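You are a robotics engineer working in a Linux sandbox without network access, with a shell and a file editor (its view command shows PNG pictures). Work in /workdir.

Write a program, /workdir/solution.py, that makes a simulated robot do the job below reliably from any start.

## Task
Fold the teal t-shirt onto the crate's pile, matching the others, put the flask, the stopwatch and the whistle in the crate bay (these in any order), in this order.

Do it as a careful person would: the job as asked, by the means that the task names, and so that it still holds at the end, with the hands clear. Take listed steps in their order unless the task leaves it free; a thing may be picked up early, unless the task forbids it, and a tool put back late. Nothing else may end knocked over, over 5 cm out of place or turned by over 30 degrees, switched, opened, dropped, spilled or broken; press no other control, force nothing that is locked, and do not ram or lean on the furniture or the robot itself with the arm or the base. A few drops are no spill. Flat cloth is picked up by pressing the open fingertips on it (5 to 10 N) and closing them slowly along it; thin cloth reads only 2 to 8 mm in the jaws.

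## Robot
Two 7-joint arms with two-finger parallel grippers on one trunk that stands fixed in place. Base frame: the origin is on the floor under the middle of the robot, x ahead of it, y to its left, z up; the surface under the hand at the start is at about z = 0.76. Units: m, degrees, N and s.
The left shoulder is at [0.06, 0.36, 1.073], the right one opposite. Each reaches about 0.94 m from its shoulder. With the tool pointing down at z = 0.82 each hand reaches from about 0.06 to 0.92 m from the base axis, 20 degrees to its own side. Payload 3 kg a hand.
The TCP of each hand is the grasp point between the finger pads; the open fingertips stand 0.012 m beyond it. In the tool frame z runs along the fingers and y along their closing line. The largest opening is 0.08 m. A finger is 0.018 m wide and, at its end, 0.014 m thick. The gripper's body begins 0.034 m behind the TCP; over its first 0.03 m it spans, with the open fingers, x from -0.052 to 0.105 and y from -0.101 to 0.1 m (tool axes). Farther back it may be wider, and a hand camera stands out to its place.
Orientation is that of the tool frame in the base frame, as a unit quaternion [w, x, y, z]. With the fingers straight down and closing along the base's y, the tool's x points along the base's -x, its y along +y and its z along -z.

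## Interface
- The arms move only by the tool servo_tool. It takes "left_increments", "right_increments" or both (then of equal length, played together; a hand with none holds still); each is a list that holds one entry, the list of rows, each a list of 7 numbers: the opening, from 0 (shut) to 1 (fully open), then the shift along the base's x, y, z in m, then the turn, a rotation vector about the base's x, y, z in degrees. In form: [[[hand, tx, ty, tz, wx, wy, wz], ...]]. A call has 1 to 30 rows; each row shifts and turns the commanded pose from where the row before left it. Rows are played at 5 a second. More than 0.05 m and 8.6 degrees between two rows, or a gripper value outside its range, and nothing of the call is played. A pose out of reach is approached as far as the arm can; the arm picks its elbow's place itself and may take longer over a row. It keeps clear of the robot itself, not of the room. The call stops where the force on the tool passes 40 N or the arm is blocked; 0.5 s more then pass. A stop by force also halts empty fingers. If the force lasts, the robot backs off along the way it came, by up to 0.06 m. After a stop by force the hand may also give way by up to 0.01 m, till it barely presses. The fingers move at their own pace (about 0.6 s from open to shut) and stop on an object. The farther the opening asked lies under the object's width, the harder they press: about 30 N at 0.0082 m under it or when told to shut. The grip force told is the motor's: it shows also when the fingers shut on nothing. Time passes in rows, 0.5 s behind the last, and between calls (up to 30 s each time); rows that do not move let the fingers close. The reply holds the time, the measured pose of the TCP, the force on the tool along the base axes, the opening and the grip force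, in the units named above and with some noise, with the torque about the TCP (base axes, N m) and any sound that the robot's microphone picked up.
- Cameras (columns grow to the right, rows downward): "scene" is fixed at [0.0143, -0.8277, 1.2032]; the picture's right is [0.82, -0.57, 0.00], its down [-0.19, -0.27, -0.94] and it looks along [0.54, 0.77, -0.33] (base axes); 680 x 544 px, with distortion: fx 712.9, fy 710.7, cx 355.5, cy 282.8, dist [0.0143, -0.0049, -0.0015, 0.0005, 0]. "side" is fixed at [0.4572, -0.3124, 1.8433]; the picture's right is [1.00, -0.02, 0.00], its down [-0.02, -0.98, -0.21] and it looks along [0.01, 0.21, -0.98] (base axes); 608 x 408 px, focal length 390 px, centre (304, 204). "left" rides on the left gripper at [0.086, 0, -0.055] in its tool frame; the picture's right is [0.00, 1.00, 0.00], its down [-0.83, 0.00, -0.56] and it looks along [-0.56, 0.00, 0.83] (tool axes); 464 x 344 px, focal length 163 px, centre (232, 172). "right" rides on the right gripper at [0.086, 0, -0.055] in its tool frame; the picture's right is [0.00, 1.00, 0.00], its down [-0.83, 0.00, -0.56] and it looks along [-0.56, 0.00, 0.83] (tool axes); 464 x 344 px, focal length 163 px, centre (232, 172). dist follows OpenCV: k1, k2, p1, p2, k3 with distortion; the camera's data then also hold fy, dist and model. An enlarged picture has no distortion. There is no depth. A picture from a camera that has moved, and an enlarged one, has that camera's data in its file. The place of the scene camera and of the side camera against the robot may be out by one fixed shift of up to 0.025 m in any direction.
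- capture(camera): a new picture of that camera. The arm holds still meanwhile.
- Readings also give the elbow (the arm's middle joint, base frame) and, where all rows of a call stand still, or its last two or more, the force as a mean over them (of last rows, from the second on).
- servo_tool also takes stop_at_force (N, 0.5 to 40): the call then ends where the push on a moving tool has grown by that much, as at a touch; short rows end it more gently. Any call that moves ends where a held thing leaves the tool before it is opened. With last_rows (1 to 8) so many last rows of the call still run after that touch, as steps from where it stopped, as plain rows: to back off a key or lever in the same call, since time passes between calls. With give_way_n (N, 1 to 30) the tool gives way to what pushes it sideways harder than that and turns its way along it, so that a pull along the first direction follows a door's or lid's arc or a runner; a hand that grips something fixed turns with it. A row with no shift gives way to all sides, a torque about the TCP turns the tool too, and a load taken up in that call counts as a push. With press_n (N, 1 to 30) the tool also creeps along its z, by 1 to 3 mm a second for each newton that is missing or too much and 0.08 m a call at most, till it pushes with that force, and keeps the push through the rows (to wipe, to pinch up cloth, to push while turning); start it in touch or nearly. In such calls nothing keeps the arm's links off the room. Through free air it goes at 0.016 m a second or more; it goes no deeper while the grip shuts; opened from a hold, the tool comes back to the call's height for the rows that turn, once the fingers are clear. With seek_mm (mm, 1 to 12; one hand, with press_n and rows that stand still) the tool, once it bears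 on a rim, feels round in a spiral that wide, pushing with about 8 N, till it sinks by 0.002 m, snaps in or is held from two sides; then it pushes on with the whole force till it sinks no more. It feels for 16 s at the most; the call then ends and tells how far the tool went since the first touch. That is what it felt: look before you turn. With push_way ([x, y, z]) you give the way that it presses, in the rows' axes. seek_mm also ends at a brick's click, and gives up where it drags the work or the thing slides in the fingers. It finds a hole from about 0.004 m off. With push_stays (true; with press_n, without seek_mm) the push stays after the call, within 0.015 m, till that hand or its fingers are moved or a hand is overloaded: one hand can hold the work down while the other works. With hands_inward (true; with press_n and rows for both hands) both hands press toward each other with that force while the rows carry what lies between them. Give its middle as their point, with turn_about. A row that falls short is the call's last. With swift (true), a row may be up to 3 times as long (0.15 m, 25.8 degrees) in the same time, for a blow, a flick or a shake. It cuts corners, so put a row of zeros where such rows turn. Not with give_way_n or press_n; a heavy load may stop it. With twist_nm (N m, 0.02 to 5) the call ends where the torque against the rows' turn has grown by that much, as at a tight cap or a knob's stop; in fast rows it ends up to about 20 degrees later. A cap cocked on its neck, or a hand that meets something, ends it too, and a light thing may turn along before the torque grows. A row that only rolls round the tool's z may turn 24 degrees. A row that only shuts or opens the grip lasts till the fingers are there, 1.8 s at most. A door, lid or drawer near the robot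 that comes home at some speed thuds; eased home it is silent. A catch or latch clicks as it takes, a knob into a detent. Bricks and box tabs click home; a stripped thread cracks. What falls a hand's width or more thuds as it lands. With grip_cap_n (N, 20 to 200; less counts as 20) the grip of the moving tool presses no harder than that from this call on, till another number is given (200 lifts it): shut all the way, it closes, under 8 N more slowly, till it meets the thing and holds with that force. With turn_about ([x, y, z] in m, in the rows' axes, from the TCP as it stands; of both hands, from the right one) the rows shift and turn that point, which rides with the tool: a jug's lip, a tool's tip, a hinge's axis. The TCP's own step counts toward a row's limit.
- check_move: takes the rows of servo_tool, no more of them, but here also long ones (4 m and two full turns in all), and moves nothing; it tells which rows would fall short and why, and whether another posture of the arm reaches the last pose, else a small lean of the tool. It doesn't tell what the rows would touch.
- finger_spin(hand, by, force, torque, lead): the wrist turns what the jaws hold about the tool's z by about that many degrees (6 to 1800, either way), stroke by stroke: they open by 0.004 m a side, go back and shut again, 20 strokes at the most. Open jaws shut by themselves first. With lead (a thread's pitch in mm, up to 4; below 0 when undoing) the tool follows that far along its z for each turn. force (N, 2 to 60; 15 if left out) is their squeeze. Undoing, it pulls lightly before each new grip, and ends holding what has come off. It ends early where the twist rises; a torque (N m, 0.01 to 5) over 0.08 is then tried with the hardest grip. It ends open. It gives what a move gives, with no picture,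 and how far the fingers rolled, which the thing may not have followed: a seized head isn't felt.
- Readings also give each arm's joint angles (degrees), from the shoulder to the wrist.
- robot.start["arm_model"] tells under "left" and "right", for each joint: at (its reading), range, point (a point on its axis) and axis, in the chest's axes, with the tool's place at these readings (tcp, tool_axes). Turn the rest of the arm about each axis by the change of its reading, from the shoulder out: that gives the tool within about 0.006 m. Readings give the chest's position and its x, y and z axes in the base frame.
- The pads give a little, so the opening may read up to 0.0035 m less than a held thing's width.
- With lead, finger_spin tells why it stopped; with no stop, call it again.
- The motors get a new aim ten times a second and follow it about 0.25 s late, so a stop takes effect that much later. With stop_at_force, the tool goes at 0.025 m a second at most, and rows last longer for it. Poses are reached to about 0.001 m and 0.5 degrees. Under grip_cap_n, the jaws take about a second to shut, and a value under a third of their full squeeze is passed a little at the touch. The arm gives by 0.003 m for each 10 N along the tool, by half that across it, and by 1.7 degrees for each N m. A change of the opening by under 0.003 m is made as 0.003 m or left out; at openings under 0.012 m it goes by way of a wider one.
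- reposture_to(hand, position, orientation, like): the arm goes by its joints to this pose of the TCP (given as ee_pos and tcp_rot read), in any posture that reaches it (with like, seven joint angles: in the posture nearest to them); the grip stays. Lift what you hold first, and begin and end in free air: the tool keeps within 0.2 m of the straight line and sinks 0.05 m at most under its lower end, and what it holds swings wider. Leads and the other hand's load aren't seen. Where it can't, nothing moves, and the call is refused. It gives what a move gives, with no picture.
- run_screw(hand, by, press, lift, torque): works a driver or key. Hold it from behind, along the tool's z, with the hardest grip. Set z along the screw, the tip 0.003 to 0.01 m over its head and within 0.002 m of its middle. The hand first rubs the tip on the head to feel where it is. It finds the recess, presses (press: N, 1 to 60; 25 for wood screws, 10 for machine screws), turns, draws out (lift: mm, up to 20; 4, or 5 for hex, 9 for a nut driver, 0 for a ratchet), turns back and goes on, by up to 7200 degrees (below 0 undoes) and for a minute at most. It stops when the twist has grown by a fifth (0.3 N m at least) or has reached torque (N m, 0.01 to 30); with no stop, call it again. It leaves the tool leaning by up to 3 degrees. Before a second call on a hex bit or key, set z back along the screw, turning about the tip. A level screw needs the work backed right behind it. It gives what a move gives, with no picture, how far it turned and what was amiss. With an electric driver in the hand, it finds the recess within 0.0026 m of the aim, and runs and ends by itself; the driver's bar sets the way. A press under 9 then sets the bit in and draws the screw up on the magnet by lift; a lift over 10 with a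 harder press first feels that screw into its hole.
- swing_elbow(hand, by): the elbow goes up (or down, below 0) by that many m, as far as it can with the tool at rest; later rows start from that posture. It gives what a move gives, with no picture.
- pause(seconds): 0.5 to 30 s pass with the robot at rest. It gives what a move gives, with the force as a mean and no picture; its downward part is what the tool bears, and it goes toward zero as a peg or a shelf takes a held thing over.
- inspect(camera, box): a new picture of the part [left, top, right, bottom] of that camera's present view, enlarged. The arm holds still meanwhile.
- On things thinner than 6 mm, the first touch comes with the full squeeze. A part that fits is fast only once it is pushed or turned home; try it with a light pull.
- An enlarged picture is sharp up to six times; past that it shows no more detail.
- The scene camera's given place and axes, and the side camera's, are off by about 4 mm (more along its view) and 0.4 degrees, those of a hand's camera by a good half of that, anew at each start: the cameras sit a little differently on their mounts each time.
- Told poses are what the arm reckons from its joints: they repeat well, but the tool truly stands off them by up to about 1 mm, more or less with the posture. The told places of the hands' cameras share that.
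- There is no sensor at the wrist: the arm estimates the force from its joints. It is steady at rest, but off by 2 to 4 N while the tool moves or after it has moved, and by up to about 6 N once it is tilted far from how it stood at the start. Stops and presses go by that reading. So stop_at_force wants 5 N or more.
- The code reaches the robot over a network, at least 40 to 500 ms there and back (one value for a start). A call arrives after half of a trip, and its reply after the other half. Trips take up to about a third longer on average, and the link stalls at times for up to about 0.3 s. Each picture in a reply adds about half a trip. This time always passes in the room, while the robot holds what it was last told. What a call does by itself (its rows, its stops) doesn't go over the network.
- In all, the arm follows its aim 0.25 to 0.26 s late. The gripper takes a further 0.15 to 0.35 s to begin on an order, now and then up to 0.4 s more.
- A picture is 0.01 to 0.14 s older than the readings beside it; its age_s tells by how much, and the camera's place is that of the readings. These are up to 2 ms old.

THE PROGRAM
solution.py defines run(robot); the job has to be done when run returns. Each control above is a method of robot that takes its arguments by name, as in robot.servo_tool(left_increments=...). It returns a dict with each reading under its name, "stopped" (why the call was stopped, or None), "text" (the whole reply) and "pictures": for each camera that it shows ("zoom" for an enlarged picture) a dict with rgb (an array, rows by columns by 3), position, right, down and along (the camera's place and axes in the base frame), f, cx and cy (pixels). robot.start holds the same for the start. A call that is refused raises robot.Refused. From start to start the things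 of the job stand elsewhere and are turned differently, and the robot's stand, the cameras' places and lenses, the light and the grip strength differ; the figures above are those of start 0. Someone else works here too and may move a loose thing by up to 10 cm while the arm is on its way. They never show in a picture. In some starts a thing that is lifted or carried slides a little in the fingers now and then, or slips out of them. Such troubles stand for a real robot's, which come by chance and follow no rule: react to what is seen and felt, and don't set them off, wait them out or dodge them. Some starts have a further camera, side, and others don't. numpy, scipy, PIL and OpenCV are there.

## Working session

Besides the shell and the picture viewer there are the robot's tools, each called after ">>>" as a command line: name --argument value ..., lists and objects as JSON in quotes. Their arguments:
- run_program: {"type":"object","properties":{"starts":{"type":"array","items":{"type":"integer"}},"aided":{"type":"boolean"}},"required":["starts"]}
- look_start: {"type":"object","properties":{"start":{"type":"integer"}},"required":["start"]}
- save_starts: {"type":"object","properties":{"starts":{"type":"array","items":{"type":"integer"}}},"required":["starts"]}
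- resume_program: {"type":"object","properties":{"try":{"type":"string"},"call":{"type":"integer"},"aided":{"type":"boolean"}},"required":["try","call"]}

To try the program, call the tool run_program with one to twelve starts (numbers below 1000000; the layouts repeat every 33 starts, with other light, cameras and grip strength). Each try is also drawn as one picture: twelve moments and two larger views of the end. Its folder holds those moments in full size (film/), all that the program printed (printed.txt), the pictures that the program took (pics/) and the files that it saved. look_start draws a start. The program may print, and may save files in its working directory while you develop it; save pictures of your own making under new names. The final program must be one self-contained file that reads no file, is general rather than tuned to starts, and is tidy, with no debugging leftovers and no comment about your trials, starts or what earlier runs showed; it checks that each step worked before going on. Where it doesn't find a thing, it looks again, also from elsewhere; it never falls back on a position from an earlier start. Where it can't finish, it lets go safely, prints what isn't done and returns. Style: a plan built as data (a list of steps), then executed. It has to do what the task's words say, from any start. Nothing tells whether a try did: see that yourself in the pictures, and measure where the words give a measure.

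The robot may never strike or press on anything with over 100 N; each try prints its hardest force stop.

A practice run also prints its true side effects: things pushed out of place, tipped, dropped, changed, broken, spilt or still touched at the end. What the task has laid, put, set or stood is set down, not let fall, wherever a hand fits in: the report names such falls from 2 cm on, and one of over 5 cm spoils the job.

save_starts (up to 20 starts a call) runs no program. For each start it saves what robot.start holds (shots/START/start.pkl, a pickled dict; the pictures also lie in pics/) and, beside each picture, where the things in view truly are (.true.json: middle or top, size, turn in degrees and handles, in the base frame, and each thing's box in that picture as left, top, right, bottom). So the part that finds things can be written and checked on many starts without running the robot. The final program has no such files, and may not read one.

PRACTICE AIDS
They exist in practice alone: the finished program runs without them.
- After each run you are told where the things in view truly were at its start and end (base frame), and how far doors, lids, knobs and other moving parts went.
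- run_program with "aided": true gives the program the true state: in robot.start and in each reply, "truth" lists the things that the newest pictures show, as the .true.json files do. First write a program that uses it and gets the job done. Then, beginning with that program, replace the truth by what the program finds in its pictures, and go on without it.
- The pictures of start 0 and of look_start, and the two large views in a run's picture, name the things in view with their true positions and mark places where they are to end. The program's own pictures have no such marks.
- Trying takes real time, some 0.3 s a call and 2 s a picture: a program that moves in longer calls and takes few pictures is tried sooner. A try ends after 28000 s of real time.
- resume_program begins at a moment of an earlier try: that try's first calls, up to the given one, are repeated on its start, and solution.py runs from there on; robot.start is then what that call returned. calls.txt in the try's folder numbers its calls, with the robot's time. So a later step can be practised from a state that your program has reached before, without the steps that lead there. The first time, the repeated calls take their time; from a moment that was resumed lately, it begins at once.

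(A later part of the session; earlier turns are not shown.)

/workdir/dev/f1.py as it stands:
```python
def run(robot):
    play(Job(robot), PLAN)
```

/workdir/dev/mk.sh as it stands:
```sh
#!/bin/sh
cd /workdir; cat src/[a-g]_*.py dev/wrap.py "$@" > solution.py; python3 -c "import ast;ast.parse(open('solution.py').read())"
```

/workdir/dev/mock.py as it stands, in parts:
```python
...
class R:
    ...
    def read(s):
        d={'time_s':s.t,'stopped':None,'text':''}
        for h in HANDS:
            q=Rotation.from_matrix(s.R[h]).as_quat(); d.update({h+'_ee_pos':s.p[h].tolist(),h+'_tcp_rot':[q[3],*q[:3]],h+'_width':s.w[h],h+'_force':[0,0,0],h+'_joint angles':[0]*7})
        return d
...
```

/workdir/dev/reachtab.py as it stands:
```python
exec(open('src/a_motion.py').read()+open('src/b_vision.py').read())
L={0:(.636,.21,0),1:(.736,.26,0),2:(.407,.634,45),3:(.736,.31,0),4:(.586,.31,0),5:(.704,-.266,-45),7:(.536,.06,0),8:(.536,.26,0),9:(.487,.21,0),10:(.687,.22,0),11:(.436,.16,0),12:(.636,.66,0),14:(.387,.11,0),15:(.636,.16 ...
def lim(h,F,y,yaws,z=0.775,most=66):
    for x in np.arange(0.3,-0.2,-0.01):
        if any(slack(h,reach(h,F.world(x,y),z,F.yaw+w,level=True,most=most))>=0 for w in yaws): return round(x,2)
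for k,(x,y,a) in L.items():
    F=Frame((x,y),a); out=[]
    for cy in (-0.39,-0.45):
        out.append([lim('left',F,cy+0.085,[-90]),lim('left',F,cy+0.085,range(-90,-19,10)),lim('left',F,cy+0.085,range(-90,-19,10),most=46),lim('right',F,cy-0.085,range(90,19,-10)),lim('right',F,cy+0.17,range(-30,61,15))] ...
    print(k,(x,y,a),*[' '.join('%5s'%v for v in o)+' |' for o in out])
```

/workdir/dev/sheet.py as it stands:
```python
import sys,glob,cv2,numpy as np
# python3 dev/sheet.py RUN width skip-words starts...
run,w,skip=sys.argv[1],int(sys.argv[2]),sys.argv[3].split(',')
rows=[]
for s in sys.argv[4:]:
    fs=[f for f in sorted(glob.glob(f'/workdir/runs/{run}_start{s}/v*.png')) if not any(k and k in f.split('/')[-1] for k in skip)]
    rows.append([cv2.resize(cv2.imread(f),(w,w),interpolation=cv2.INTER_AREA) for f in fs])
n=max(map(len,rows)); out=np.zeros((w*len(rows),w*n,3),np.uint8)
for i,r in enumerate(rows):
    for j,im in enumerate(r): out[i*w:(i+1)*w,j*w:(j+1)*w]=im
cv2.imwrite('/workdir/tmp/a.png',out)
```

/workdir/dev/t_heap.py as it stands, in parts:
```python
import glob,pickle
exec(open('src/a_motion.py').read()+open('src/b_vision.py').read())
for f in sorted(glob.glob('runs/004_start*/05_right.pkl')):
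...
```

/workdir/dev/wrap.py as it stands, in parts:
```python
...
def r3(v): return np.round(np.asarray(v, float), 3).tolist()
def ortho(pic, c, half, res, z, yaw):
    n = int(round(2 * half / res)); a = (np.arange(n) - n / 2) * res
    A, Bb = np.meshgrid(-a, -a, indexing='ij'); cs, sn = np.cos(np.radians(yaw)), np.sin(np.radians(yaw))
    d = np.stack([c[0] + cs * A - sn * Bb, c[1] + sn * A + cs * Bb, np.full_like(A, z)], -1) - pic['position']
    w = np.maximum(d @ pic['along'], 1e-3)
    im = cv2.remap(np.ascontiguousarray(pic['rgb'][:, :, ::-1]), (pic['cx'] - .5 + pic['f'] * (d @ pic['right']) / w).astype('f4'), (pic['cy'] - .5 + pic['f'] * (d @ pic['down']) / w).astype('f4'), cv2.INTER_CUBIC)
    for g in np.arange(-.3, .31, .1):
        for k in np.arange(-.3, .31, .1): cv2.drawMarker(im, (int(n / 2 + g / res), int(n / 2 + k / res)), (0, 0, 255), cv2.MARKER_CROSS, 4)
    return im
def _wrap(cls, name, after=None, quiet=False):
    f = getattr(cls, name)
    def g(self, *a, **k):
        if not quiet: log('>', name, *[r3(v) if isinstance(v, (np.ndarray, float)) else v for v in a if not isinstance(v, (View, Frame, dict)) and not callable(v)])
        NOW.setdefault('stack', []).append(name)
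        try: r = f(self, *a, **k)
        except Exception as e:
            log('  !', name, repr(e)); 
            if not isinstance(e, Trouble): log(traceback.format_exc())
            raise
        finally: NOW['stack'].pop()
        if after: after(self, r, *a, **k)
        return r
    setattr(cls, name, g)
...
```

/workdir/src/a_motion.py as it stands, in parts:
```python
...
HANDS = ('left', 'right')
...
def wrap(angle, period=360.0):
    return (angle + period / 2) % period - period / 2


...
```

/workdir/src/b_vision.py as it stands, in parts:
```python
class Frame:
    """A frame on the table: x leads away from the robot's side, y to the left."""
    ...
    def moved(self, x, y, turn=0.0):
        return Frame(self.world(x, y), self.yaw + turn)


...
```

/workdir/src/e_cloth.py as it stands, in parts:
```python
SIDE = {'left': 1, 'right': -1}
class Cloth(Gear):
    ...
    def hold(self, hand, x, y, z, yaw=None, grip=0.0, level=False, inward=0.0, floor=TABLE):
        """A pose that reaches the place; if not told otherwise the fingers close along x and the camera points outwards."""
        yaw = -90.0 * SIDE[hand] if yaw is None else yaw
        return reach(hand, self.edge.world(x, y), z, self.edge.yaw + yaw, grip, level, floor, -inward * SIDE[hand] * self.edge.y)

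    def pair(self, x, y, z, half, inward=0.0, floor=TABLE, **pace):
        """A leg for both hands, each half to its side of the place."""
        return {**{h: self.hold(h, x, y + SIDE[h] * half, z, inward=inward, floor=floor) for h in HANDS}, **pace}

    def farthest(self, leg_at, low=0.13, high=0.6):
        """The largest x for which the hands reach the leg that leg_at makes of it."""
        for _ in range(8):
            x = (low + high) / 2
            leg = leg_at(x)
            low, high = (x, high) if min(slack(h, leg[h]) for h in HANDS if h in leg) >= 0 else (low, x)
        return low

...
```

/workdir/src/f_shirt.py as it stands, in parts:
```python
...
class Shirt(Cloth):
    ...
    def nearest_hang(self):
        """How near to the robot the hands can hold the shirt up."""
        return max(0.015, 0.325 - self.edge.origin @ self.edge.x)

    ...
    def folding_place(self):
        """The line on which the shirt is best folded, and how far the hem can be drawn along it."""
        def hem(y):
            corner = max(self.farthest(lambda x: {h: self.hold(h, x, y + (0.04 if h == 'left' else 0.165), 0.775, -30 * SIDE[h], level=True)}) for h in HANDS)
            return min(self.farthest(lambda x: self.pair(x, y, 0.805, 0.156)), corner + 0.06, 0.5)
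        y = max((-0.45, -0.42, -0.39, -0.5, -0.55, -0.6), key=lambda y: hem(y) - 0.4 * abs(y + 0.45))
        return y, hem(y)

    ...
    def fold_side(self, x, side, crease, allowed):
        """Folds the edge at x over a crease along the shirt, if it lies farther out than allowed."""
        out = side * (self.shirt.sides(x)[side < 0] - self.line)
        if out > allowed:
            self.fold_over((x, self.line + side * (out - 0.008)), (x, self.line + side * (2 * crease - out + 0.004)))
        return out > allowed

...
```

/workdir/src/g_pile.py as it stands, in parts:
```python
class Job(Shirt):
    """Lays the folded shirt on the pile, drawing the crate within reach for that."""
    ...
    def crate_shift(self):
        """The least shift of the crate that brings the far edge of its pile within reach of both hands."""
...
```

```bash
cd /workdir; sed -i 's/self.shirt.sides(x)\[side < 0\]/self.shirt.sides(x)[int(side < 0)]/; s/corner + 0.06, 0.5)/corner + 0.035, 0.5)/' src/f_shirt.py; dev/mk.sh dev/f1.py; python3 dev/mock.py; grep -v "^ *[0-9]* *[0-9.]*     [0-9]" tmp/m_start21/log.txt | cut -c1-210 | tail -n +12
cat > dev/places.py <<'EOF'
exec(''.join(open(f).read() for f in sorted(__import__('glob').glob('src/[a-g]_*.py'))))
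exec([l for l in open('dev/reachtab.py') if l.startswith('L=')][0])
for k,(x,y,a) in L.items():
    j=Job.__new__(Job); j.bay=Frame((x,y),a); j.edge=j.bay.moved(-.185,0)
    yy,hem=j.folding_place()
    print(k,(x,y,a),'line',yy,'hem %.3f'%hem,'end %.3f'%j.farthest(lambda x:j.pair(x,yy,0.8,0.075,12)),'crate',j.crate_shift().round(3),'hang %.2f'%j.nearest_hang(),'top leans',[j.hold(h,max(.03,hem-.42),yy+SIDE[h]*.075,.775,level=True,inward=12)[4:6].round().tolist() for h in HANDS])
EOF
python3 dev/places.py
```

```text
    0  35.0 > folding_place
    0  35.0 = folding_place (-0.42, 0.31921875)
    0  43.8 > folding_place
    1  43.8 = folding_place (-0.42, 0.31921875)
    1  47.8 SEEN x [-0.004, 0.338] y [-0.254, -0.652] sides [[-252, -652], [-278, -620], [-280, -620], [-280, -622], [-280, -624]] print 0 
    1  47.8 = spread_front_down True
    1  47.8 > fold_sides
    1  47.8 > fold_over (np.float64(0.29339843750000005), np.float64(-0.2879999999999995)) (np.float64(0.29339843750000005), np.float64(-0.4059999999999998))
    1  54.6 PINCH right w0.0040 z0.7800 lean[22.  0.] yaw0
    1  58.4 > fold_over (np.float64(0.29339843750000005), np.float64(-0.6159999999999998)) (np.float64(0.29339843750000005), np.float64(-0.49399999999999944))
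    1  65.4 PINCH right w0.0040 z0.7800 lean[0. 0.] yaw0
    1  69.0    SHORT right [0.844, -0.234, 0.97, 0.0, 0.0, 0.0, 0.4] -0.002
    1  71.4 SEEN x [-0.004, 0.344] y [-0.249, -0.649] sides [[-249, -651], [-299, -588], [-323, -571], [-351, -567], [-363, -561]] print 0 
    1  71.4 > fold_over (0.027, np.float64(-0.25899999999999906)) (0.027, np.float64(-0.4510000000000002))
    1  78.2 PINCH right w0.0040 z0.7800 lean[0. 0.] yaw0
    1  82.6 > fold_over (0.027, np.float64(-0.6429879999999993)) (0.027, np.float64(-0.4510119999999999))
    1  89.4 PINCH right w0.0040 z0.7800 lean[0. 0.] yaw0
    1  96.2 SEEN x [-0.004, 0.342] y [-0.343, -0.571] sides [[-359, -557], [-349, -563], [-343, -567], [-347, -573], [-361, -565]] print 0 
    1  96.2 > tuck
    1  96.2 > fold_in_half
    1  96.2 > hitch
    1 104.0 PINCH left w0.0040 z0.7830 lean[ -0. -12.] yaw-90 right w0.0040 z0.7830 lean[ 0. 12.] yaw90
    1 112.2 SEEN x [-0.004, 0.342] y [-0.343, -0.571] sides [[-359, -557], [-349, -563], [-343, -567], [-347, -573], [-361, -565]] print 0 
    1 112.2 > hitch
    1 120.0 PINCH left w0.0040 z0.7830 lean[ -0. -12.] yaw-90 right w0.0040 z0.7830 lean[ 0. 12.] yaw90
    1 128.2 SEEN x [-0.004, 0.342] y [-0.343, -0.571] sides [[-359, -557], [-349, -563], [-343, -567], [-347, -573], [-361, -565]] print 0 
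    1 136.0 PINCH left w0.0040 z0.7830 lean[ -0. -12.] yaw-90 right w0.0040 z0.7830 lean[ 0. 12.] yaw90
    1 147.6 SEEN x [-0.003, 0.337] y [-0.347, -0.567] sides [[-361, -555], [-351, -561], [-345, -565], [-349, -569], [-363, -563]] print 0 
    1 147.6 > draw_crate
    1 147.6 > crate_shift
    2 147.6 = crate_shift [-0.12439844 -0.32      ]
    2 147.6 > push_piece -0.133
    2 160.4 SEEN x [0.037, 0.345] y [-0.343, -0.571] sides [[-355, -551], [-351, -555], [-343, -573], [-353, -571], [-369, -563]] print 0 
    2 160.4 > push_piece -0.137
    2 173.4 SEEN x [0.053, 0.289] y [-0.331, -0.581] sides [[-331, -567], [-331, -583], [-337, -581], [-343, -577], [-347, -565]] print 1050 [0.156, -0.439]
    2 173.4 > slide_crate
    2 189.8 bay [ 0.61160156 -0.06      ] 0.0
    2 195.0 SEEN x [0.052, 0.286] y [-0.473, -0.713] sides [[-473, -697], [-473, -715], [-473, -712], [-473, -709], [-473, -693]] print 1063 [0.153, -0.568]
    2 195.0 > lay_on_pile
    2 203.4 PINCH left w0.0040 z0.7850 lean[ -0. -12.] yaw-90 right w0.0040 z0.7850 lean[ 0. 12.] yaw90
    2 214.6 > return_crate
    2 214.6 > slide_crate
    2 229.2 bay [0.736 0.26 ] 0.0
0 (0.636, 0.21, 0) line -0.39 hem 0.411 end 0.363 crate [-0.015 -0.18 ] hang 0.01 top leans [[-0.0, -12.0], [0.0, 12.0]]
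1 (0.736, 0.26, 0) line -0.42 hem 0.319 end 0.275 crate [-0.124 -0.32 ] hang 0.01 top leans [[-0.0, -12.0], [0.0, 12.0]]
2 (0.407, 0.634, 45) line -0.45 hem 0.130 end 0.130 crate [-0.13 -0.32] hang 0.01 top leans [[8.0, -8.0], [8.0, -8.0]]
3 (0.736, 0.31, 0) line -0.45 hem 0.308 end 0.286 crate [-0.107 -0.32 ] hang 0.01 top leans [[-0.0, -12.0], [0.0, 12.0]]
4 (0.586, 0.31, 0) line -0.45 hem 0.459 end 0.435 crate [ 0.   -0.18] hang 0.01 top leans [[-0.0, -12.0], [0.0, 12.0]]
5 (0.704, -0.266, -45) line -0.45 hem 0.132 end 0.130 crate [-0.13 -0.32] hang 0.01 top leans [[-16.0, -16.0], [16.0, 16.0]]
7 (0.536, 0.06, 0) line -0.39 hem 0.424 end 0.343 crate [0. 0.] hang 0.01 top leans [[-0.0, -12.0], [0.0, 12.0]]
8 (0.536, 0.26, 0) line -0.45 hem 0.500 end 0.457 crate [ 0.   -0.04] hang 0.01 top leans [[-0.0, -12.0], [0.0, 12.0]]
9 (0.487, 0.21, 0) line -0.45 hem 0.500 end 0.470 crate [0. 0.] hang 0.02 top leans [[-0.0, -12.0], [0.0, 12.0]]
10 (0.687, 0.22, 0) line -0.39 hem 0.365 end 0.321 crate [-0.091 -0.32 ] hang 0.01 top leans [[-0.0, -12.0], [0.0, 12.0]]
11 (0.436, 0.16, 0) line -0.45 hem 0.500 end 0.479 crate [0. 0.] hang 0.07 top leans [[-0.0, -12.0], [0.0, 18.0]]
12 (0.636, 0.66, 0) line -0.55 hem 0.442 end 0.400 crate [-0.13 -0.32] hang 0.01 top leans [[-0.0, -12.0], [0.0, 12.0]]
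14 (0.387, 0.11, 0) line -0.45 hem 0.500 end 0.482 crate [0. 0.] hang 0.12 top leans [[-0.0, -12.0], [0.0, 22.0]]
15 (0.636, 0.16, 0) line -0.39 hem 0.385 end 0.328 crate [ 0.   -0.16] hang 0.01 top leans [[-0.0, -12.0], [0.0, 12.0]]
16 (0.686, 0.26, 0) line -0.45 hem 0.358 end 0.306 crate [-0.073 -0.32 ] hang 0.01 top leans [[-0.0, -12.0], [0.0, 12.0]]
20 (0.436, 0.06, 0) line -0.42 hem 0.500 end 0.415 crate [0. 0.] hang 0.07 top leans [[-0.0, -12.0], [0.0, 12.0]]
23 (0.586, 0.21, 0) line -0.39 hem 0.462 end 0.413 crate [ 0.   -0.08] hang 0.01 top leans [[-0.0, -12.0], [0.0, 12.0]]
24 (0.686, 0.41, 0) line -0.42 hem 0.383 end 0.391 crate [-0.087 -0.32 ] hang 0.01 top leans [[-0.0, -12.0], [0.0, 12.0]]
25 (0.74, -0.3, -45) line -0.45 hem 0.130 end 0.130 crate [-0.13 -0.32] hang 0.01 top leans [[-16.0, -16.0], [8.0, 8.0]]
26 (0.636, 0.26, 0) line -0.45 hem 0.407 end 0.358 crate [-0.015 -0.18 ] hang 0.01 top leans [[-0.0, -12.0], [0.0, 12.0]]
27 (0.386, 0.01, 0) line -0.42 hem 0.500 end 0.404 crate [0. 0.] hang 0.12 top leans [[-0.0, -12.0], [0.0, 14.0]]
28 (0.436, -0.14, 0) line -0.39 hem 0.312 end 0.148 crate [0. 0.] hang 0.07 top leans [[-0.0, -18.0], [0.0, 12.0]]
29 (0.436, 0.26, 0) line -0.45 hem 0.500 end 0.558 crate [0. 0.] hang 0.07 top leans [[-0.0, -12.0], [0.0, 12.0]]
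```

```bash
cd /workdir; dev/mk.sh dev/f1.py
```

```text
(no output)
```

>>> run_program --starts '[1,16,26,8,27,29]'

```text
start 1: the program ran to its end; ended at 228 s after 94 calls; force stops 6, the hardest at 40 N; side effects: none; picture: runs/013_start1/film.png
truly, at the start (base frame, m): teal t-shirt middle [0.706, -0.35, 0.79], its own corners (two of the hem, then the upper outer ends) [[0.628, -0.329, 0.762], [0.694, -0.379, 0.765], [0.693, -0.435, 0.761], [0.651, -0.26, 0.761]], the middle of its top edge [0.805, -0.375, 0.769], 18% lying open; flask middle [0.623, 0.324, 0.836], turned -101.0 degrees; crate bay top [0.736, 0.26, 0.768], turned -90.0 degrees; stopwatch middle [0.62, 0.234, 0.778], turned -93.0 degrees; whistle middle [0.611, 0.145, 0.778], turned -81.0 degrees; gear board middle [0.618, 0.231, 0.764], turned -93.0 degrees; table box right latch middle [0.79, 0.671, 0.879], turned to 148.0 degrees (shut 0.0, open 150.0); squad crate middle [0.88, 0.26, 0.787], turned -90.0 degrees
truly, at the end (base frame, m): teal t-shirt middle [0.817, -0.281, 0.785], its own corners (two of the hem, then the upper outer ends) [[0.698, -0.331, 0.762], [0.865, -0.291, 0.761], [0.799, -0.231, 0.761], [0.798, -0.229, 0.782]], the middle of its top edge [0.752, -0.25, 0.828], 22% lying open; flask middle [0.623, 0.324, 0.836], turned -101.0 degrees; crate bay top [0.736, 0.26, 0.768], turned -90.0 degrees; stopwatch middle [0.62, 0.234, 0.778], turned -93.0 degrees; whistle middle [0.611, 0.145, 0.778], turned -81.0 degrees
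truly, parts that move: table box right latch turns from 0 (shut) to 150 (open) degrees: 148 at the start, 148 to 148 on the way, 148 at the end; kitchen scale tare button slides from 0 (shut) to 2 (open) mm: -0 at the start, -0 to -0 on the way, -0 at the end; dial turns from 0 (shut) to 355 (open) degrees: 0 at the start, 0 to 0 on the way, 0 at the end; table box carry handle turns from 0 (shut) to 92 (open) degrees: -0 at the start, -0 to -0 on the way, -0 at the end
failed spread the shirt front down

start 16: the program ran to its end; ended at 209 s after 70 calls; force stops 0; side effects: none; picture: runs/013_start16/film.png
truly, at the start (base frame, m): teal t-shirt middle [0.626, -0.313, 0.79], its own corners (two of the hem, then the upper outer ends) [[0.546, -0.303, 0.762], [0.619, -0.343, 0.765], [0.626, -0.399, 0.761], [0.559, -0.232, 0.761]], the middle of its top edge [0.728, -0.323, 0.769], 18% lying open; flask middle [0.563, 0.322, 0.836], turned -100.0 degrees; crate bay top [0.686, 0.26, 0.768], turned -90.0 degrees; stopwatch middle [0.561, 0.232, 0.778], turned -92.0 degrees; whistle middle [0.554, 0.142, 0.778], turned -80.0 degrees; gear board middle [0.559, 0.229, 0.764], turned -92.0 degrees; table box right latch middle [0.651, 0.676, 0.879], turned to 148.0 degrees (shut 0.0, open 150.0); squad crate middle [0.83, 0.26, 0.787], turned -90.0 degrees; folded teal t-shirt middle [0.882, 0.264, 0.799], turned -89.0 degrees; folded teal t-shirt middle [0.88, 0.261, 0.778], turned -91.0 degrees
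truly, at the end (base frame, m): teal t-shirt middle [0.822, -0.21, 0.774], its own corners (two of the hem, then the upper outer ends) [[0.617, -0.347, 0.762], [0.911, -0.301, 0.765], [0.907, -0.367, 0.767], [0.737, -0.013, 0.761]], the middle of its top edge [0.944, -0.105, 0.768], 58% lying open; flask middle [0.563, 0.322, 0.836], turned -100.0 degrees; crate bay top [0.686, 0.26, 0.768], turned -90.0 degrees; stopwatch middle [0.561, 0.232, 0.778], turned -92.0 degrees; whistle middle [0.554, 0.142, 0.778], turned -80.0 degrees; table box right latch middle [0.651, 0.676, 0.879], turned to 148.0 degrees (shut 0.0, open 150.0)
truly, parts that move: table box right latch turns from 0 (shut) to 150 (open) degrees: 148 at the start, 148 to 148 on the way, 148 at the end; kitchen scale tare button slides from 0 (shut) to 2 (open) mm: -0 at the start, -0 to -0 on the way, -0 at the end; dial turns from 0 (shut) to 355 (open) degrees: 0 at the start, 0 to 0 on the way, 0 at the end; table box carry handle turns from 0 (shut) to 92 (open) degrees: -0 at the start, -0 to -0 on the way, -0 at the end
failed spread the shirt front down

start 26: the program ran to its end; ended at 499 s after 235 calls; force stops 0; side effects: none; picture: runs/013_start26/film.png
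truly, at the start (base frame, m): teal t-shirt middle [0.562, -0.439, 0.79], its own corners (two of the hem, then the upper outer ends) [[0.484, -0.42, 0.762], [0.552, -0.468, 0.765], [0.552, -0.525, 0.761], [0.504, -0.351, 0.761]], the middle of its top edge [0.662, -0.461, 0.769], 18% lying open; flask middle [0.518, 0.332, 0.836], turned -96.0 degrees; crate bay top [0.636, 0.263, 0.768], turned -89.0 degrees; stopwatch middle [0.522, 0.242, 0.778], turned -88.0 degrees; whistle middle [0.521, 0.153, 0.778], turned -76.0 degrees; gear board middle [0.521, 0.239, 0.764], turned -88.0 degrees; table box right latch middle [0.667, 0.665, 0.879], turned to 148.0 degrees (shut 0.0, open 150.0); squad crate middle [0.78, 0.265, 0.787], turned -89.0 degrees; folded teal t-shirt middle [0.832, 0.27, 0.799], turned -89.0 degrees; folded teal t-shirt middle [0.83, 0.267, 0.778], turned -90.0 degrees
truly, at the end (base frame, m): teal t-shirt middle [0.82, 0.253, 0.82], its own corners (two of the hem, then the upper outer ends) [[0.869, 0.285, 0.824], [0.866, 0.223, 0.826], [0.888, 0.181, 0.81], [0.89, 0.239, 0.816]], the middle of its top edge [0.952, 0.221, 0.786], 33% lying open; flask middle [0.634, 0.363, 0.835], turned -140.0 degrees; crate bay top [0.629, 0.261, 0.768], turned -93.0 degrees; stopwatch middle [0.631, 0.231, 0.777], turned -69.0 degrees; whistle middle [0.612, 0.183, 0.777], turned 13.0 degrees; gear board middle [0.521, 0.239, 0.764], turned -88.0 degrees; squad crate middle [0.773, 0.254, 0.787], turned -93.0 degrees; folded teal t-shirt middle [0.826, 0.256, 0.799], turned -92.0 degrees; folded teal t-shirt middle [0.823, 0.253, 0.778], turned -93.0 degrees
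truly, parts that move: table box right latch turns from 0 (shut) to 150 (open) degrees: 148 at the start, 148 to 148 on the way, 148 at the end; kitchen scale tare button slides from 0 (shut) to 2 (open) mm: -0 at the start, -0 to -0 on the way, -0 at the end; dial turns from 0 (shut) to 355 (open) degrees: 0 at the start, 0 to 0 on the way, 0 at the end; table box carry handle turns from 0 (shut) to 92 (open) degrees: -0 at the start, -0 to -0 on the way, -0 at the end
failed put the whistle in the bay

start 8: the program ran to its end; ended at 232 s after 81 calls; force stops 2, the hardest at 40 N; side effects: none; picture: runs/013_start8/film.png
truly, at the start (base frame, m): teal t-shirt middle [0.498, -0.35, 0.79], its own corners (two of the hem, then the upper outer ends) [[0.42, -0.329, 0.762], [0.487, -0.378, 0.765], [0.486, -0.435, 0.761], [0.443, -0.26, 0.761]], the middle of its top edge [0.597, -0.375, 0.769], 18% lying open; flask middle [0.417, 0.323, 0.836], turned -101.0 degrees; crate bay top [0.536, 0.26, 0.768], turned -90.0 degrees; stopwatch middle [0.414, 0.233, 0.778], turned -93.0 degrees; whistle middle [0.406, 0.143, 0.778], turned -81.0 degrees; squad crate middle [0.68, 0.26, 0.787], turned -90.0 degrees; folded teal t-shirt middle [0.732, 0.264, 0.799], turned -89.0 degrees; gear board middle [0.413, 0.23, 0.764], turned -93.0 degrees; folded teal t-shirt middle [0.73, 0.261, 0.778], turned -91.0 degrees; table box right latch middle [0.583, 0.658, 0.879], turned to 148.0 degrees (shut 0.0, open 150.0)
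truly, at the end (base frame, m): teal t-shirt middle [0.61, -0.213, 0.772], its own corners (two of the hem, then the upper outer ends) [[0.496, 0.02, 0.768], [0.429, -0.22, 0.765], [0.473, -0.319, 0.763], [0.818, -0.106, 0.772]], the middle of its top edge [0.741, -0.308, 0.762], 62% lying open; flask middle [0.417, 0.323, 0.836], turned -101.0 degrees; crate bay top [0.536, 0.26, 0.768], turned -90.0 degrees; stopwatch middle [0.414, 0.233, 0.778], turned -93.0 degrees; whistle middle [0.406, 0.143, 0.778], turned -81.0 degrees; table box right latch middle [0.583, 0.658, 0.879], turned to 148.0 degrees (shut 0.0, open 150.0); gear board middle [0.413, 0.23, 0.764], turned -93.0 degrees
truly, parts that move: table box right latch turns from 0 (shut) to 150 (open) degrees: 148 at the start, 148 to 148 on the way, 148 at the end; kitchen scale tare button slides from 0 (shut) to 2 (open) mm: -0 at the start, -0 to -0 on the way, -0 at the end; dial turns from 0 (shut) to 355 (open) degrees: 0 at the start, 0 to 0 on the way, 0 at the end; table box carry handle turns from 0 (shut) to 92 (open) degrees: -0 at the start, -0 to -0 on the way, -0 at the end
failed spread the shirt front down

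start 27: the program ran to its end; ended at 382 s after 121 calls; force stops 9, the hardest at 63 N; side effects: none; picture: runs/013_start27/film.png
truly, at the start (base frame, m): teal t-shirt middle [0.315, -0.65, 0.79], its own corners (two of the hem, then the upper outer ends) [[0.237, -0.631, 0.762], [0.304, -0.679, 0.765], [0.304, -0.736, 0.761], [0.259, -0.562, 0.761]], the middle of its top edge [0.415, -0.674, 0.769], 18% lying open; flask middle [0.261, 0.092, 0.836], turned -99.0 degrees; crate bay top [0.386, 0.01, 0.768], turned -90.0 degrees; stopwatch middle [0.261, 0.002, 0.778], turned -91.0 degrees; whistle middle [0.256, -0.087, 0.778], turned -79.0 degrees; folded teal t-shirt middle [0.582, 0.014, 0.799], turned -89.0 degrees; squad crate middle [0.53, 0.01, 0.787], turned -90.0 degrees; folded teal t-shirt middle [0.58, 0.011, 0.778], turned -91.0 degrees; gear board middle [0.26, -0.001, 0.764], turned -91.0 degrees; kitchen scale tare button middle [0.494, -0.865, 0.779], slid to -0.0 (shut 0.0, open 0.002); kitchen scale middle [0.58, -0.81, 0.769], turned -90.0 degrees
truly, at the end (base frame, m): teal t-shirt middle [0.548, -0.417, 0.776], its own corners (two of the hem, then the upper outer ends) [[0.419, -0.589, 0.765], [0.558, -0.664, 0.762], [0.552, -0.506, 0.775], [0.488, -0.231, 0.769]], the middle of its top edge [0.578, -0.239, 0.779], 44% lying open; flask middle [0.261, 0.092, 0.836], turned -99.0 degrees; crate bay top [0.386, 0.01, 0.768], turned -90.0 degrees; stopwatch middle [0.261, 0.002, 0.778], turned -91.0 degrees; whistle middle [0.256, -0.087, 0.778], turned -79.0 degrees; table box right latch middle [0.379, 0.412, 0.879], turned to 148.0 degrees (shut 0.0, open 150.0); storage box middle [0.352, 0.584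, 0.84], turned -81.0 degrees; table box left latch middle [0.325, 0.755, 0.879], turned to 148.0 degrees (shut 0.0, open 150.0)
truly, parts that move: kitchen scale tare button slides from 0 (shut) to 2 (open) mm: -0 at the start, -0 to -0 on the way, -0 at the end; table box right latch turns from 0 (shut) to 150 (open) degrees: 148 at the start, 148 to 148 on the way, 148 at the end; table box left latch turns from 0 (shut) to 150 (open) degrees: 148 at the start, 148 to 148 on the way, 148 at the end; table box carry handle turns from 0 (shut) to 92 (open) degrees: -0 at the start, -0 to -0 on the way, -0 at the end; dial turns from 0 (shut) to 355 (open) degrees: 0 at the start, 0 to 0 on the way, 0 at the end
failed spread the shirt front down

start 29: the program ran to its end; ended at 277 s after 86 calls; force stops 3, the hardest at 40 N; side effects: none; picture: runs/013_start29/film.png
truly, at the start (base frame, m): teal t-shirt middle [0.375, -0.438, 0.79], its own corners (two of the hem, then the upper outer ends) [[0.299, -0.411, 0.762], [0.361, -0.466, 0.765], [0.356, -0.522, 0.761], [0.328, -0.344, 0.761]], the middle of its top edge [0.472, -0.471, 0.769], 18% lying open; flask middle [0.32, 0.311, 0.836], turned -98.0 degrees; crate bay top [0.436, 0.26, 0.768], turned -90.0 degrees; stopwatch middle [0.321, 0.221, 0.778], turned -90.0 degrees; whistle middle [0.317, 0.131, 0.778], turned -78.0 degrees; folded teal t-shirt middle [0.632, 0.264, 0.799], turned -89.0 degrees; squad crate middle [0.58, 0.26, 0.787], turned -90.0 degrees; folded teal t-shirt middle [0.63, 0.261, 0.778], turned -91.0 degrees; table box right latch middle [0.48, 0.652, 0.879], turned to 148.0 degrees (shut 0.0, open 150.0); gear board middle [0.32, 0.218, 0.764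], turned -90.0 degrees
truly, at the end (base frame, m): teal t-shirt middle [0.579, -0.188, 0.778], its own corners (two of the hem, then the upper outer ends) [[0.783, -0.13, 0.78], [0.62, -0.262, 0.762], [0.753, -0.243, 0.771], [0.405, -0.023, 0.766]], the middle of its top edge [0.502, -0.259, 0.768], 41% lying open; flask middle [0.32, 0.311, 0.836], turned -98.0 degrees; crate bay top [0.436, 0.26, 0.768], turned -90.0 degrees; stopwatch middle [0.321, 0.221, 0.778], turned -90.0 degrees; whistle middle [0.317, 0.131, 0.778], turned -78.0 degrees; table box right latch middle [0.48, 0.652, 0.879], turned to 148.0 degrees (shut 0.0, open 150.0)
truly, parts that move: table box right latch turns from 0 (shut) to 150 (open) degrees: 148 at the start, 148 to 148 on the way, 148 at the end; dial turns from 0 (shut) to 355 (open) degrees: 0 at the start, 0 to 0 on the way, 0 at the end; table box carry handle turns from 0 (shut) to 92 (open) degrees: -0 at the start, -0 to -0 on the way, -0 at the end; kitchen scale tare button slides from 0 (shut) to 2 (open) mm: -0 at the start, -0 to -0 on the way, -0 at the end
failed spread the shirt front down
```

```bash
cd /workdir; python3 dev/sheet.py 013 180 survey,find_bay,search 1 16 26 8 27 29; grep -h "STOPPED\|FAILED\| ! " runs/013_*/log.txt | cut -c1-260 | head -20
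```

```text
 1520 108.3 STOPPED short of the goal {'left': [-0.046, -0.054], 'right': [0.124, 0.118]} ['left hand out of reach, approached as far as the arm can: row 2 (row 2: the arm is stretched; short by 0.03 m and 5.0 degrees)', 'stops so far: 3, the hardest at 40 N']
 1525 110.6 STOPPED short of the goal {'left': [-0.057, -0.06], 'right': [0.112, 0.11]} ['left hand out of reach, approached as far as the arm can: row 1 (row 1: the arm is stretched; short by 0.033 m and 3.0 degrees)', 'stops so far: 3, the hardest at 40 N']
 1531 114.4 STOPPED short of the goal {'left': [0.029, 0.001, 0.041, 0.135, 0.066, -0.039], 'right': [0.167, 0.093, 0.177, 0.198, 0.213, 0.005]} ['left hand out of reach, approached as far as the arm can: row 4 (row 4: the arm would meet the other arm; short b
 2234 212.3 STOPPED short of the goal {'left': [-0.049, -0.057], 'right': [0.138, 0.132]} ['left hand out of reach, approached as far as the arm can: row 2 (row 2: the arm is stretched; short by 0.032 m and 5.0 degrees)', 'stops so far: 6, the hardest at 40 N'
 2238 214.6 STOPPED short of the goal {'left': [-0.061, -0.063], 'right': [0.126, 0.124]} ['left hand out of reach, approached as far as the arm can: row 1 (row 1: the arm is stretched; short by 0.034 m and 4.0 degrees)', 'stops so far: 6, the hardest at 40 N'
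 2247 218.7 STOPPED short of the goal {'left': [0.023, 0.003, 0.036, 0.128, 0.06, -0.043], 'right': [0.165, 0.091, 0.175, 0.201, 0.211, 0.003]} ['left hand out of reach, approached as far as the arm can: row 4 (row 4: the arm would meet the other arm; short by
 2262 225.4 FAILED spread the shirt front down Trouble('the shirt does not lie flat') Traceback (most recent call last):
 2382 203.7 STOPPED short of the goal {'left': [-0.012, 0.0], 'right': [0.001, 0.004]} ['left hand out of reach, approached as far as the arm can: row 1 (row 1: the arm is stretched; short by 0.005 m and 0.0 degrees)']
 2426 209.2 FAILED spread the shirt front down Trouble('the shirt does not lie flat') Traceback (most recent call last):
 3382 498.7   ! stow Trouble('the whistle is not in the bay')
 3382 498.7 FAILED put the whistle in the bay Trouble('the whistle is not in the bay') Traceback (most recent call last):
  673  72.7 STOPPED short of the goal {'left': [0.008, 0.0], 'right': []} ['left hand out of reach, approached as far as the arm can: row 6 (row 6: the arm would meet the other arm; short by 0.022 m and 1.0 degrees)', 'stops so far: 2, the hardest at 40 N']
 1016  90.4 STOPPED short of the goal {'left': [0.063, 0.11, 0.143, 0.148, 0.082, 0.005], 'right': [0.164, 0.197, 0.146, 0.136, 0.229, 0.145]} ['left hand out of reach, approached as far as the arm can: row 11 (row 11: the arm would meet the other arm; short b
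 1719 171.8 STOPPED short of the goal {'left': [0.009, 0.003], 'right': [0.072, 0.084]} ['left hand out of reach, approached as far as the arm can: row 1 (row 1: the arm would meet the other arm; short by 0.038 m and 2.0 degrees)', 'stops so far: 5, the hardes
 1735 177.7 STOPPED stopped in row 5 (right hand): the force on the tool passed its limit at 45 N (the readings are from after the stop) (hand on the other arm); the commanded pose is now the measured one {'left': [0.007, 0.005], 'right': [0.087, 0.092]} ['lef
 1930 192.0 STOPPED stopped in row 3 (left hand): the force on the tool passed its limit at 63 N (the readings are from after the stop) (hand on the other arm); the commanded pose is now the measured one {'left': [0.004, 0.001], 'right': [0.094, 0.099]} ['stop
 2090 204.4 STOPPED stopped in row 4 (right hand): the force on the tool passed its limit at 54 N (the readings are from after the stop) (hand on the other arm); the commanded pose is now the measured one {'left': [0.005, 0.004, 0.002, 0.0, 0.0, -0.096], 'righ
 3230 356.8 STOPPED short of the goal {'left': [-0.047, -0.056], 'right': [0.104, 0.115]} ['left hand out of reach, approached as far as the arm can: row 2 (row 2: the arm is stretched; short by 0.025 m and 2.0 degrees)', 'stops so far: 9, the hardest at 63 N'
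 3234 359.5 STOPPED short of the goal {'left': [-0.056, -0.059], 'right': [0.117, 0.121]} ['left hand out of reach, approached as far as the arm can: row 1 (row 1: the arm is stretched; short by 0.033 m and 2.0 degrees)', 'stops so far: 9, the hardest at 63 N'
 3250 367.8 STOPPED short of the goal {'left': [0.002, 0.006, 0.004, 0.003, 0.005, -0.081], 'right': [0.108, 0.237, 0.184, 0.139, 0.154, 0.146]} ['left hand out of reach, approached as far as the arm can: row 25 (row 25: the arm is stretched; short by 0.012 m 
```

View /workdir/tmp/a.png

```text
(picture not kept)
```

```bash
cd /workdir; for s in 1 16 26 8 29; do echo == $s; sed -n '/> take_sleeves/,/= take_sleeves/p' runs/013_start$s/log.txt | awk '/= take_sleeves/{print; exit} {print}' | grep -v untwist | cut -c7-175; done
```

```text
== 1
  5.0 > take_sleeves
 10.2     9  l [0.401, 0.459, 1.151] w0.0800 f[1.0, -1.0, -0.9] j3 -6 r [0.694, -0.296, 1.2] w0.0800 f[0.3, 0.0, 0.2] j3 19
 10.2 SEEN x [0.058, 0.256] y [-0.498, -0.712] sides [[-496, -661], [-500, -698], [-506, -710], [-514, -714], [-572, -676]] print 0 
 16.6     15  l [0.667, -0.045, 1.02] w0.0470 f[-1.2, -2.0, -0.2] j3 16 r [0.705, -0.429, 0.92] w0.0470 f[0.2, -0.2, -0.3] j3 6
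 18.3     6  r [0.705, -0.428, 0.784] w0.0470 f[0.7, 0.5, 2.0] j3 5
 26.5     11  r [0.706, -0.428, 0.778] w0.0060 f[-0.2, 0.4, 7.8] j3 4
 26.5 PINCH right w0.0060 z0.7775 lean[0. 0.] yaw90
 27.7     3  r [0.704, -0.508, 0.855] w0.0060 f[1.3, -0.5, -2.0] j3 5
 30.0     8  l [0.645, -0.254, 0.784] w0.0470 f[-0.3, 1.0, 0.0] j3 11
 32.4     11 stopped in row 8 (left hand): the force on the tool passed its limit at 40 N (the readings are from after the stop); the commanded pose is now the measured 
 32.4 PINCH left w0.0198 z0.7738 lean[ 10. -17.] yaw-60
 32.4 = take_sleeves True
== 16
  5.5 > take_sleeves
 11.5     9  l [0.402, 0.458, 1.149] w0.0802 f[1.0, 0.6, -0.5] j3 -6 r [0.671, -0.292, 1.2] w0.0802 f[1.8, 0.4, -0.5] j3 20
 11.5 SEEN x [0.034, 0.238] y [-0.478, -0.674] sides [[-478, -622], [-476, -658], [-477, -674], [-491, -673], [-565, -633]] print 0 
 17.2     14  l [0.613, -0.031, 1.02] w0.0479 f[2.1, 0.0, -0.7] j3 16 r [0.63, -0.39, 0.92] w0.0479 f[0.3, -0.2, 2.6] j3 3
 18.9     6  r [0.63, -0.389, 0.784] w0.0479 f[-0.8, -0.8, 2.0] j3 3
 22.9     11  r [0.631, -0.389, 0.78] w0.0084 f[1.2, -1.6, 7.4] j3 3
 22.9 PINCH right w0.0084 z0.7800 lean[0. 0.] yaw90
 25.0     3  r [0.629, -0.469, 0.856] w0.0080 f[0.8, 0.2, -0.5] j3 3
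 27.4     8  l [0.552, -0.231, 0.784] w0.0479 f[0.1, 0.3, 0.1] j3 14
 40.7     11  l [0.554, -0.232, 0.774] w0.0027 f[0.9, 0.3, 7.9] j3 14
 40.7 PINCH left w0.0027 z0.7736 lean[0. 0.] yaw-90
 40.7 = take_sleeves True
== 26
  5.5 > take_sleeves
 11.4     8  l [0.4, 0.46, 1.149] w0.0799 f[0.3, -0.1, -1.3] j3 -7 r [0.668, -0.283, 1.2] w0.0799 f[-0.8, -1.1, -1.2] j3 20
 11.4 SEEN x [0.012, 0.214] y [-0.598, -0.812] sides [[-598, -752], [-598, -792], [-606, -810], [-616, -816], [-675, -774]] print 31 [0.16, -0.683]
 16.4     14  l [0.57, -0.037, 1.021] w0.0480 f[1.6, 0.8, -1.1] j3 16 r [0.554, -0.523, 0.92] w0.0480 f[-1.5, -0.5, 0.9] j3 -7
 18.2     6  r [0.555, -0.521, 0.783] w0.0480 f[0.7, -0.7, -0.4] j3 -4
 21.8     11  r [0.556, -0.522, 0.775] w0.0048 f[-1.0, -0.3, 9.0] j3 -4
 21.8 PINCH right w0.0048 z0.7753 lean[0. 0.] yaw90
 23.0     3  r [0.552, -0.602, 0.855] w0.0046 f[-0.6, -0.7, -0.9] j3 -5
 25.8     10  l [0.503, -0.347, 0.783] w0.0480 f[-1.1, -0.1, -1.3] j3 18
 35.0     11  l [0.503, -0.351, 0.774] w0.0036 f[-1.5, 1.4, 7.7] j3 17
 35.0 PINCH left w0.0036 z0.7741 lean[  0. -16.] yaw-90
 35.0 = take_sleeves True
== 8
  5.2 > take_sleeves
  9.9     8  l [0.4, 0.46, 1.15] w0.0800 f[0.6, -1.2, 0.2] j3 -8 r [0.57, -0.284, 1.2] w0.0800 f[-1.6, 0.2, 0.3] j3 23
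  9.9 SEEN x [0.048, 0.248] y [-0.506, -0.72] sides [[-506, -666], [-508, -704], [-514, -720], [-526, -722], [-573, -686]] print 3 [0.198, -0.59]
 15.6     14  l [0.471, -0.039, 1.021] w0.0476 f[0.1, -0.1, -1.1] j3 16 r [0.54, -0.403, 0.92] w0.0481 f[-0.5, -0.1, 2.1] j3 -6
 17.4     6  r [0.54, -0.404, 0.786] w0.0481 f[-0.7, -0.2, 9.1] j3 -6
 21.4     11  r [0.539, -0.404, 0.786] w0.0078 f[-2.5, 0.8, 8.7] j3 -5
 21.4 PINCH right w0.0078 z0.7856 lean[0. 0.] yaw90
 22.6     3  r [0.54, -0.482, 0.858] w0.0075 f[0.1, 1.0, -0.5] j3 -9
 24.8     8  l [0.442, -0.252, 0.784] w0.0476 f[-0.7, 0.2, 1.5] j3 14
 27.3     11 stopped in row 7 (left hand): the force on the tool passed its limit at 40 N (the readings are from after the stop); the commanded pose is now the measured 
 27.3 PINCH left w0.0287 z0.7721 lean[0. 0.] yaw-90
 28.9     5  l [0.448, -0.257, 0.783] w0.0557 f[0.7, -0.4, 0.0] j3 14
 31.8     11 stopped in row 8 (left hand): the force on the tool passed its limit at 40 N (the readings are from after the stop); the commanded pose is now the measured 
 31.8 PINCH left w0.0229 z0.7720 lean[0. 0.] yaw-90
 31.8 = take_sleeves True
== 29
  6.8 > take_sleeves
 13.5     6  l [0.401, 0.458, 1.15] w0.0801 f[-2.5, -1.5, -1.5] j3 -7 r [0.468, -0.284, 1.2] w0.0801 f[1.0, -1.5, 1.1] j3 20
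 13.5 SEEN x [0.028, 0.226] y [-0.588, -0.814] sides [[-588, -774], [-588, -794], [-596, -810], [-610, -816], [-634, -780]] print 12 [0.182, -0.686]
 20.5     14  l [0.371, -0.041, 1.021] w0.0479 f[1.6, -1.0, -1.0] j3 20 r [0.365, -0.524, 0.919] w0.0479 f[0.7, 1.1, -0.5] j3 -42
 24.7     6  r [0.367, -0.525, 0.784] w0.0479 f[0.6, -0.5, 0.0] j3 -26
 28.2     11  r [0.367, -0.524, 0.777] w0.0061 f[0.8, -1.1, 7.2] j3 -22
 28.2 PINCH right w0.0061 z0.7767 lean[0. 0.] yaw90
 29.8     3  r [0.365, -0.605, 0.858] w0.0061 f[1.6, 0.9, 0.9] j3 -59
 32.9     10  l [0.33, -0.339, 0.783] w0.0479 f[-0.5, 0.1, 0.6] j3 8
 35.9     11 stopped in row 9 (left hand): the force on the tool passed its limit at 40 N (the readings are from after the stop); the commanded pose is now the measured 
 35.9 PINCH left w0.0190 z0.7726 lean[0. 0.] yaw-90
 35.9 = take_sleeves True
```

```bash
cd /workdir; for s in 1 16 8; do echo == $s; sed -n '1,3p' runs/009_start$s/log.txt | cut -c7-150; done; ls runs/013_start8
```

```text
== 1
  3.1     12  l [ 0.636 -0.04   1.02 ] w0.0480 f[-0.6, 1.1, 0.4] r [ 0.703 -0.444  0.921] w0.0480 f[0.7, 0.7, -0.3]
  5.0     6  r [ 0.703 -0.446  0.782] w0.0480 f[1.3, 0.4, 0.7]
  9.2     11  r [ 0.705 -0.446  0.776] w0.0045 f[0.5, 1.1, 7.6]
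== 16
  3.1     12  l [ 0.586 -0.039  1.02 ] w0.0479 f[0.5, 1.2, 0.7] r [ 0.636 -0.409  0.92 ] w0.0479 f[-1.1, -0.4, 0.1]
  4.9     6  r [ 0.636 -0.41   0.783] w0.0479 f[-0.1, 0.4, 0.0]
 12.9     11  r [ 0.636 -0.41   0.774] w0.0049 f[1.2, 0.3, 8.2]
== 8
  3.2     12  l [ 0.436 -0.04   1.02 ] w0.0481 f[0.3, 1.2, 0.4] r [ 0.497 -0.446  0.919] w0.0481 f[0.0, 1.0, 0.5]
  5.0     6  r [ 0.496 -0.445  0.783] w0.0481 f[-1.2, -0.7, 0.3]
  9.5     11  r [ 0.497 -0.444  0.775] w0.0046 f[-0.3, 1.5, 8.0]
01_survey.pkl
02_take_sleeves.pkl
03_spread_front_up.pkl
04_take_sleeves.pkl
05_spread_front_up.pkl
06_spread_front_down.pkl
07_take_sleeves.pkl
08_spread_front_up.pkl
09_take_sleeves.pkl
10_spread_front_up.pkl
11_spread_front_down.pkl
calls.txt
film
film.png
log.txt
pics
printed.txt
solution.py
v01_survey.png
v02_take_sleeves.png
v03_spread_front_up.png
v04_take_sleeves.png
v05_spread_front_up.png
v06_spread_front_down.png
v07_take_sleeves.png
v08_spread_front_up.png
v09_take_sleeves.png
v10_spread_front_up.png
v11_spread_front_down.png
```

```bash
cd /workdir; cat > dev/v_heap.py <<'EOF'
import glob,pickle
exec(open('src/a_motion.py').read()+open('src/b_vision.py').read())
src=open('dev/wrap.py').read(); exec(src[src.index('def ortho'):src.index('def _wrap')].replace("    for g in np.arange(-.3, .31, .1):\n        for k in np.arange(-.3, .31, .1): cv2.drawMarker(im, (int(n / 2 + g / res), int(n / 2 + k / res)), (0, 0, 255), cv2.MARKER_CROSS, 4)\n",""))
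D={1:[(0.693,-0.435),(0.651,-0.26),(0.705,-0.428),(0.645,-0.254),(0.703,-0.446),(0.651,-0.262)],16:[(0.626,-0.399),(0.559,-0.232),(0.63,-0.389),(0.552,-0.231),(0.636,-0.41),(0.562,-0.232)],8:[(0.486,-0.435),(0.443,-0.26),(0.54,-0.404),(0.442,-0.252),(0.496,-0.445),(0.449,-0.265)]}
ims=[]
for s,P in D.items():
    d=pickle.load(open(f'runs/013_start{s}/02_take_sleeves.pkl','rb')); P=np.array(P); c=P[:2].mean(0)+[0.04,0]; res=0.0005
    im=ortho(d['pic'],c,0.15,res,0.765,0); im=np.clip(im.astype(float)*1.5,0,255).astype('u1')
    for p,col in zip(P,[(255,255,255)]*2+[(0,0,255)]*2+[(0,255,255)]*2):
        cv2.circle(im,(int(300-(p[1]-c[1])/res),int(300-(p[0]-c[0])/res)),4,col,-1)
    ims.append(im)
cv2.imwrite('tmp/a.png',np.hstack(ims))
EOF
python3 dev/v_heap.py
```

```text
(no output)
```

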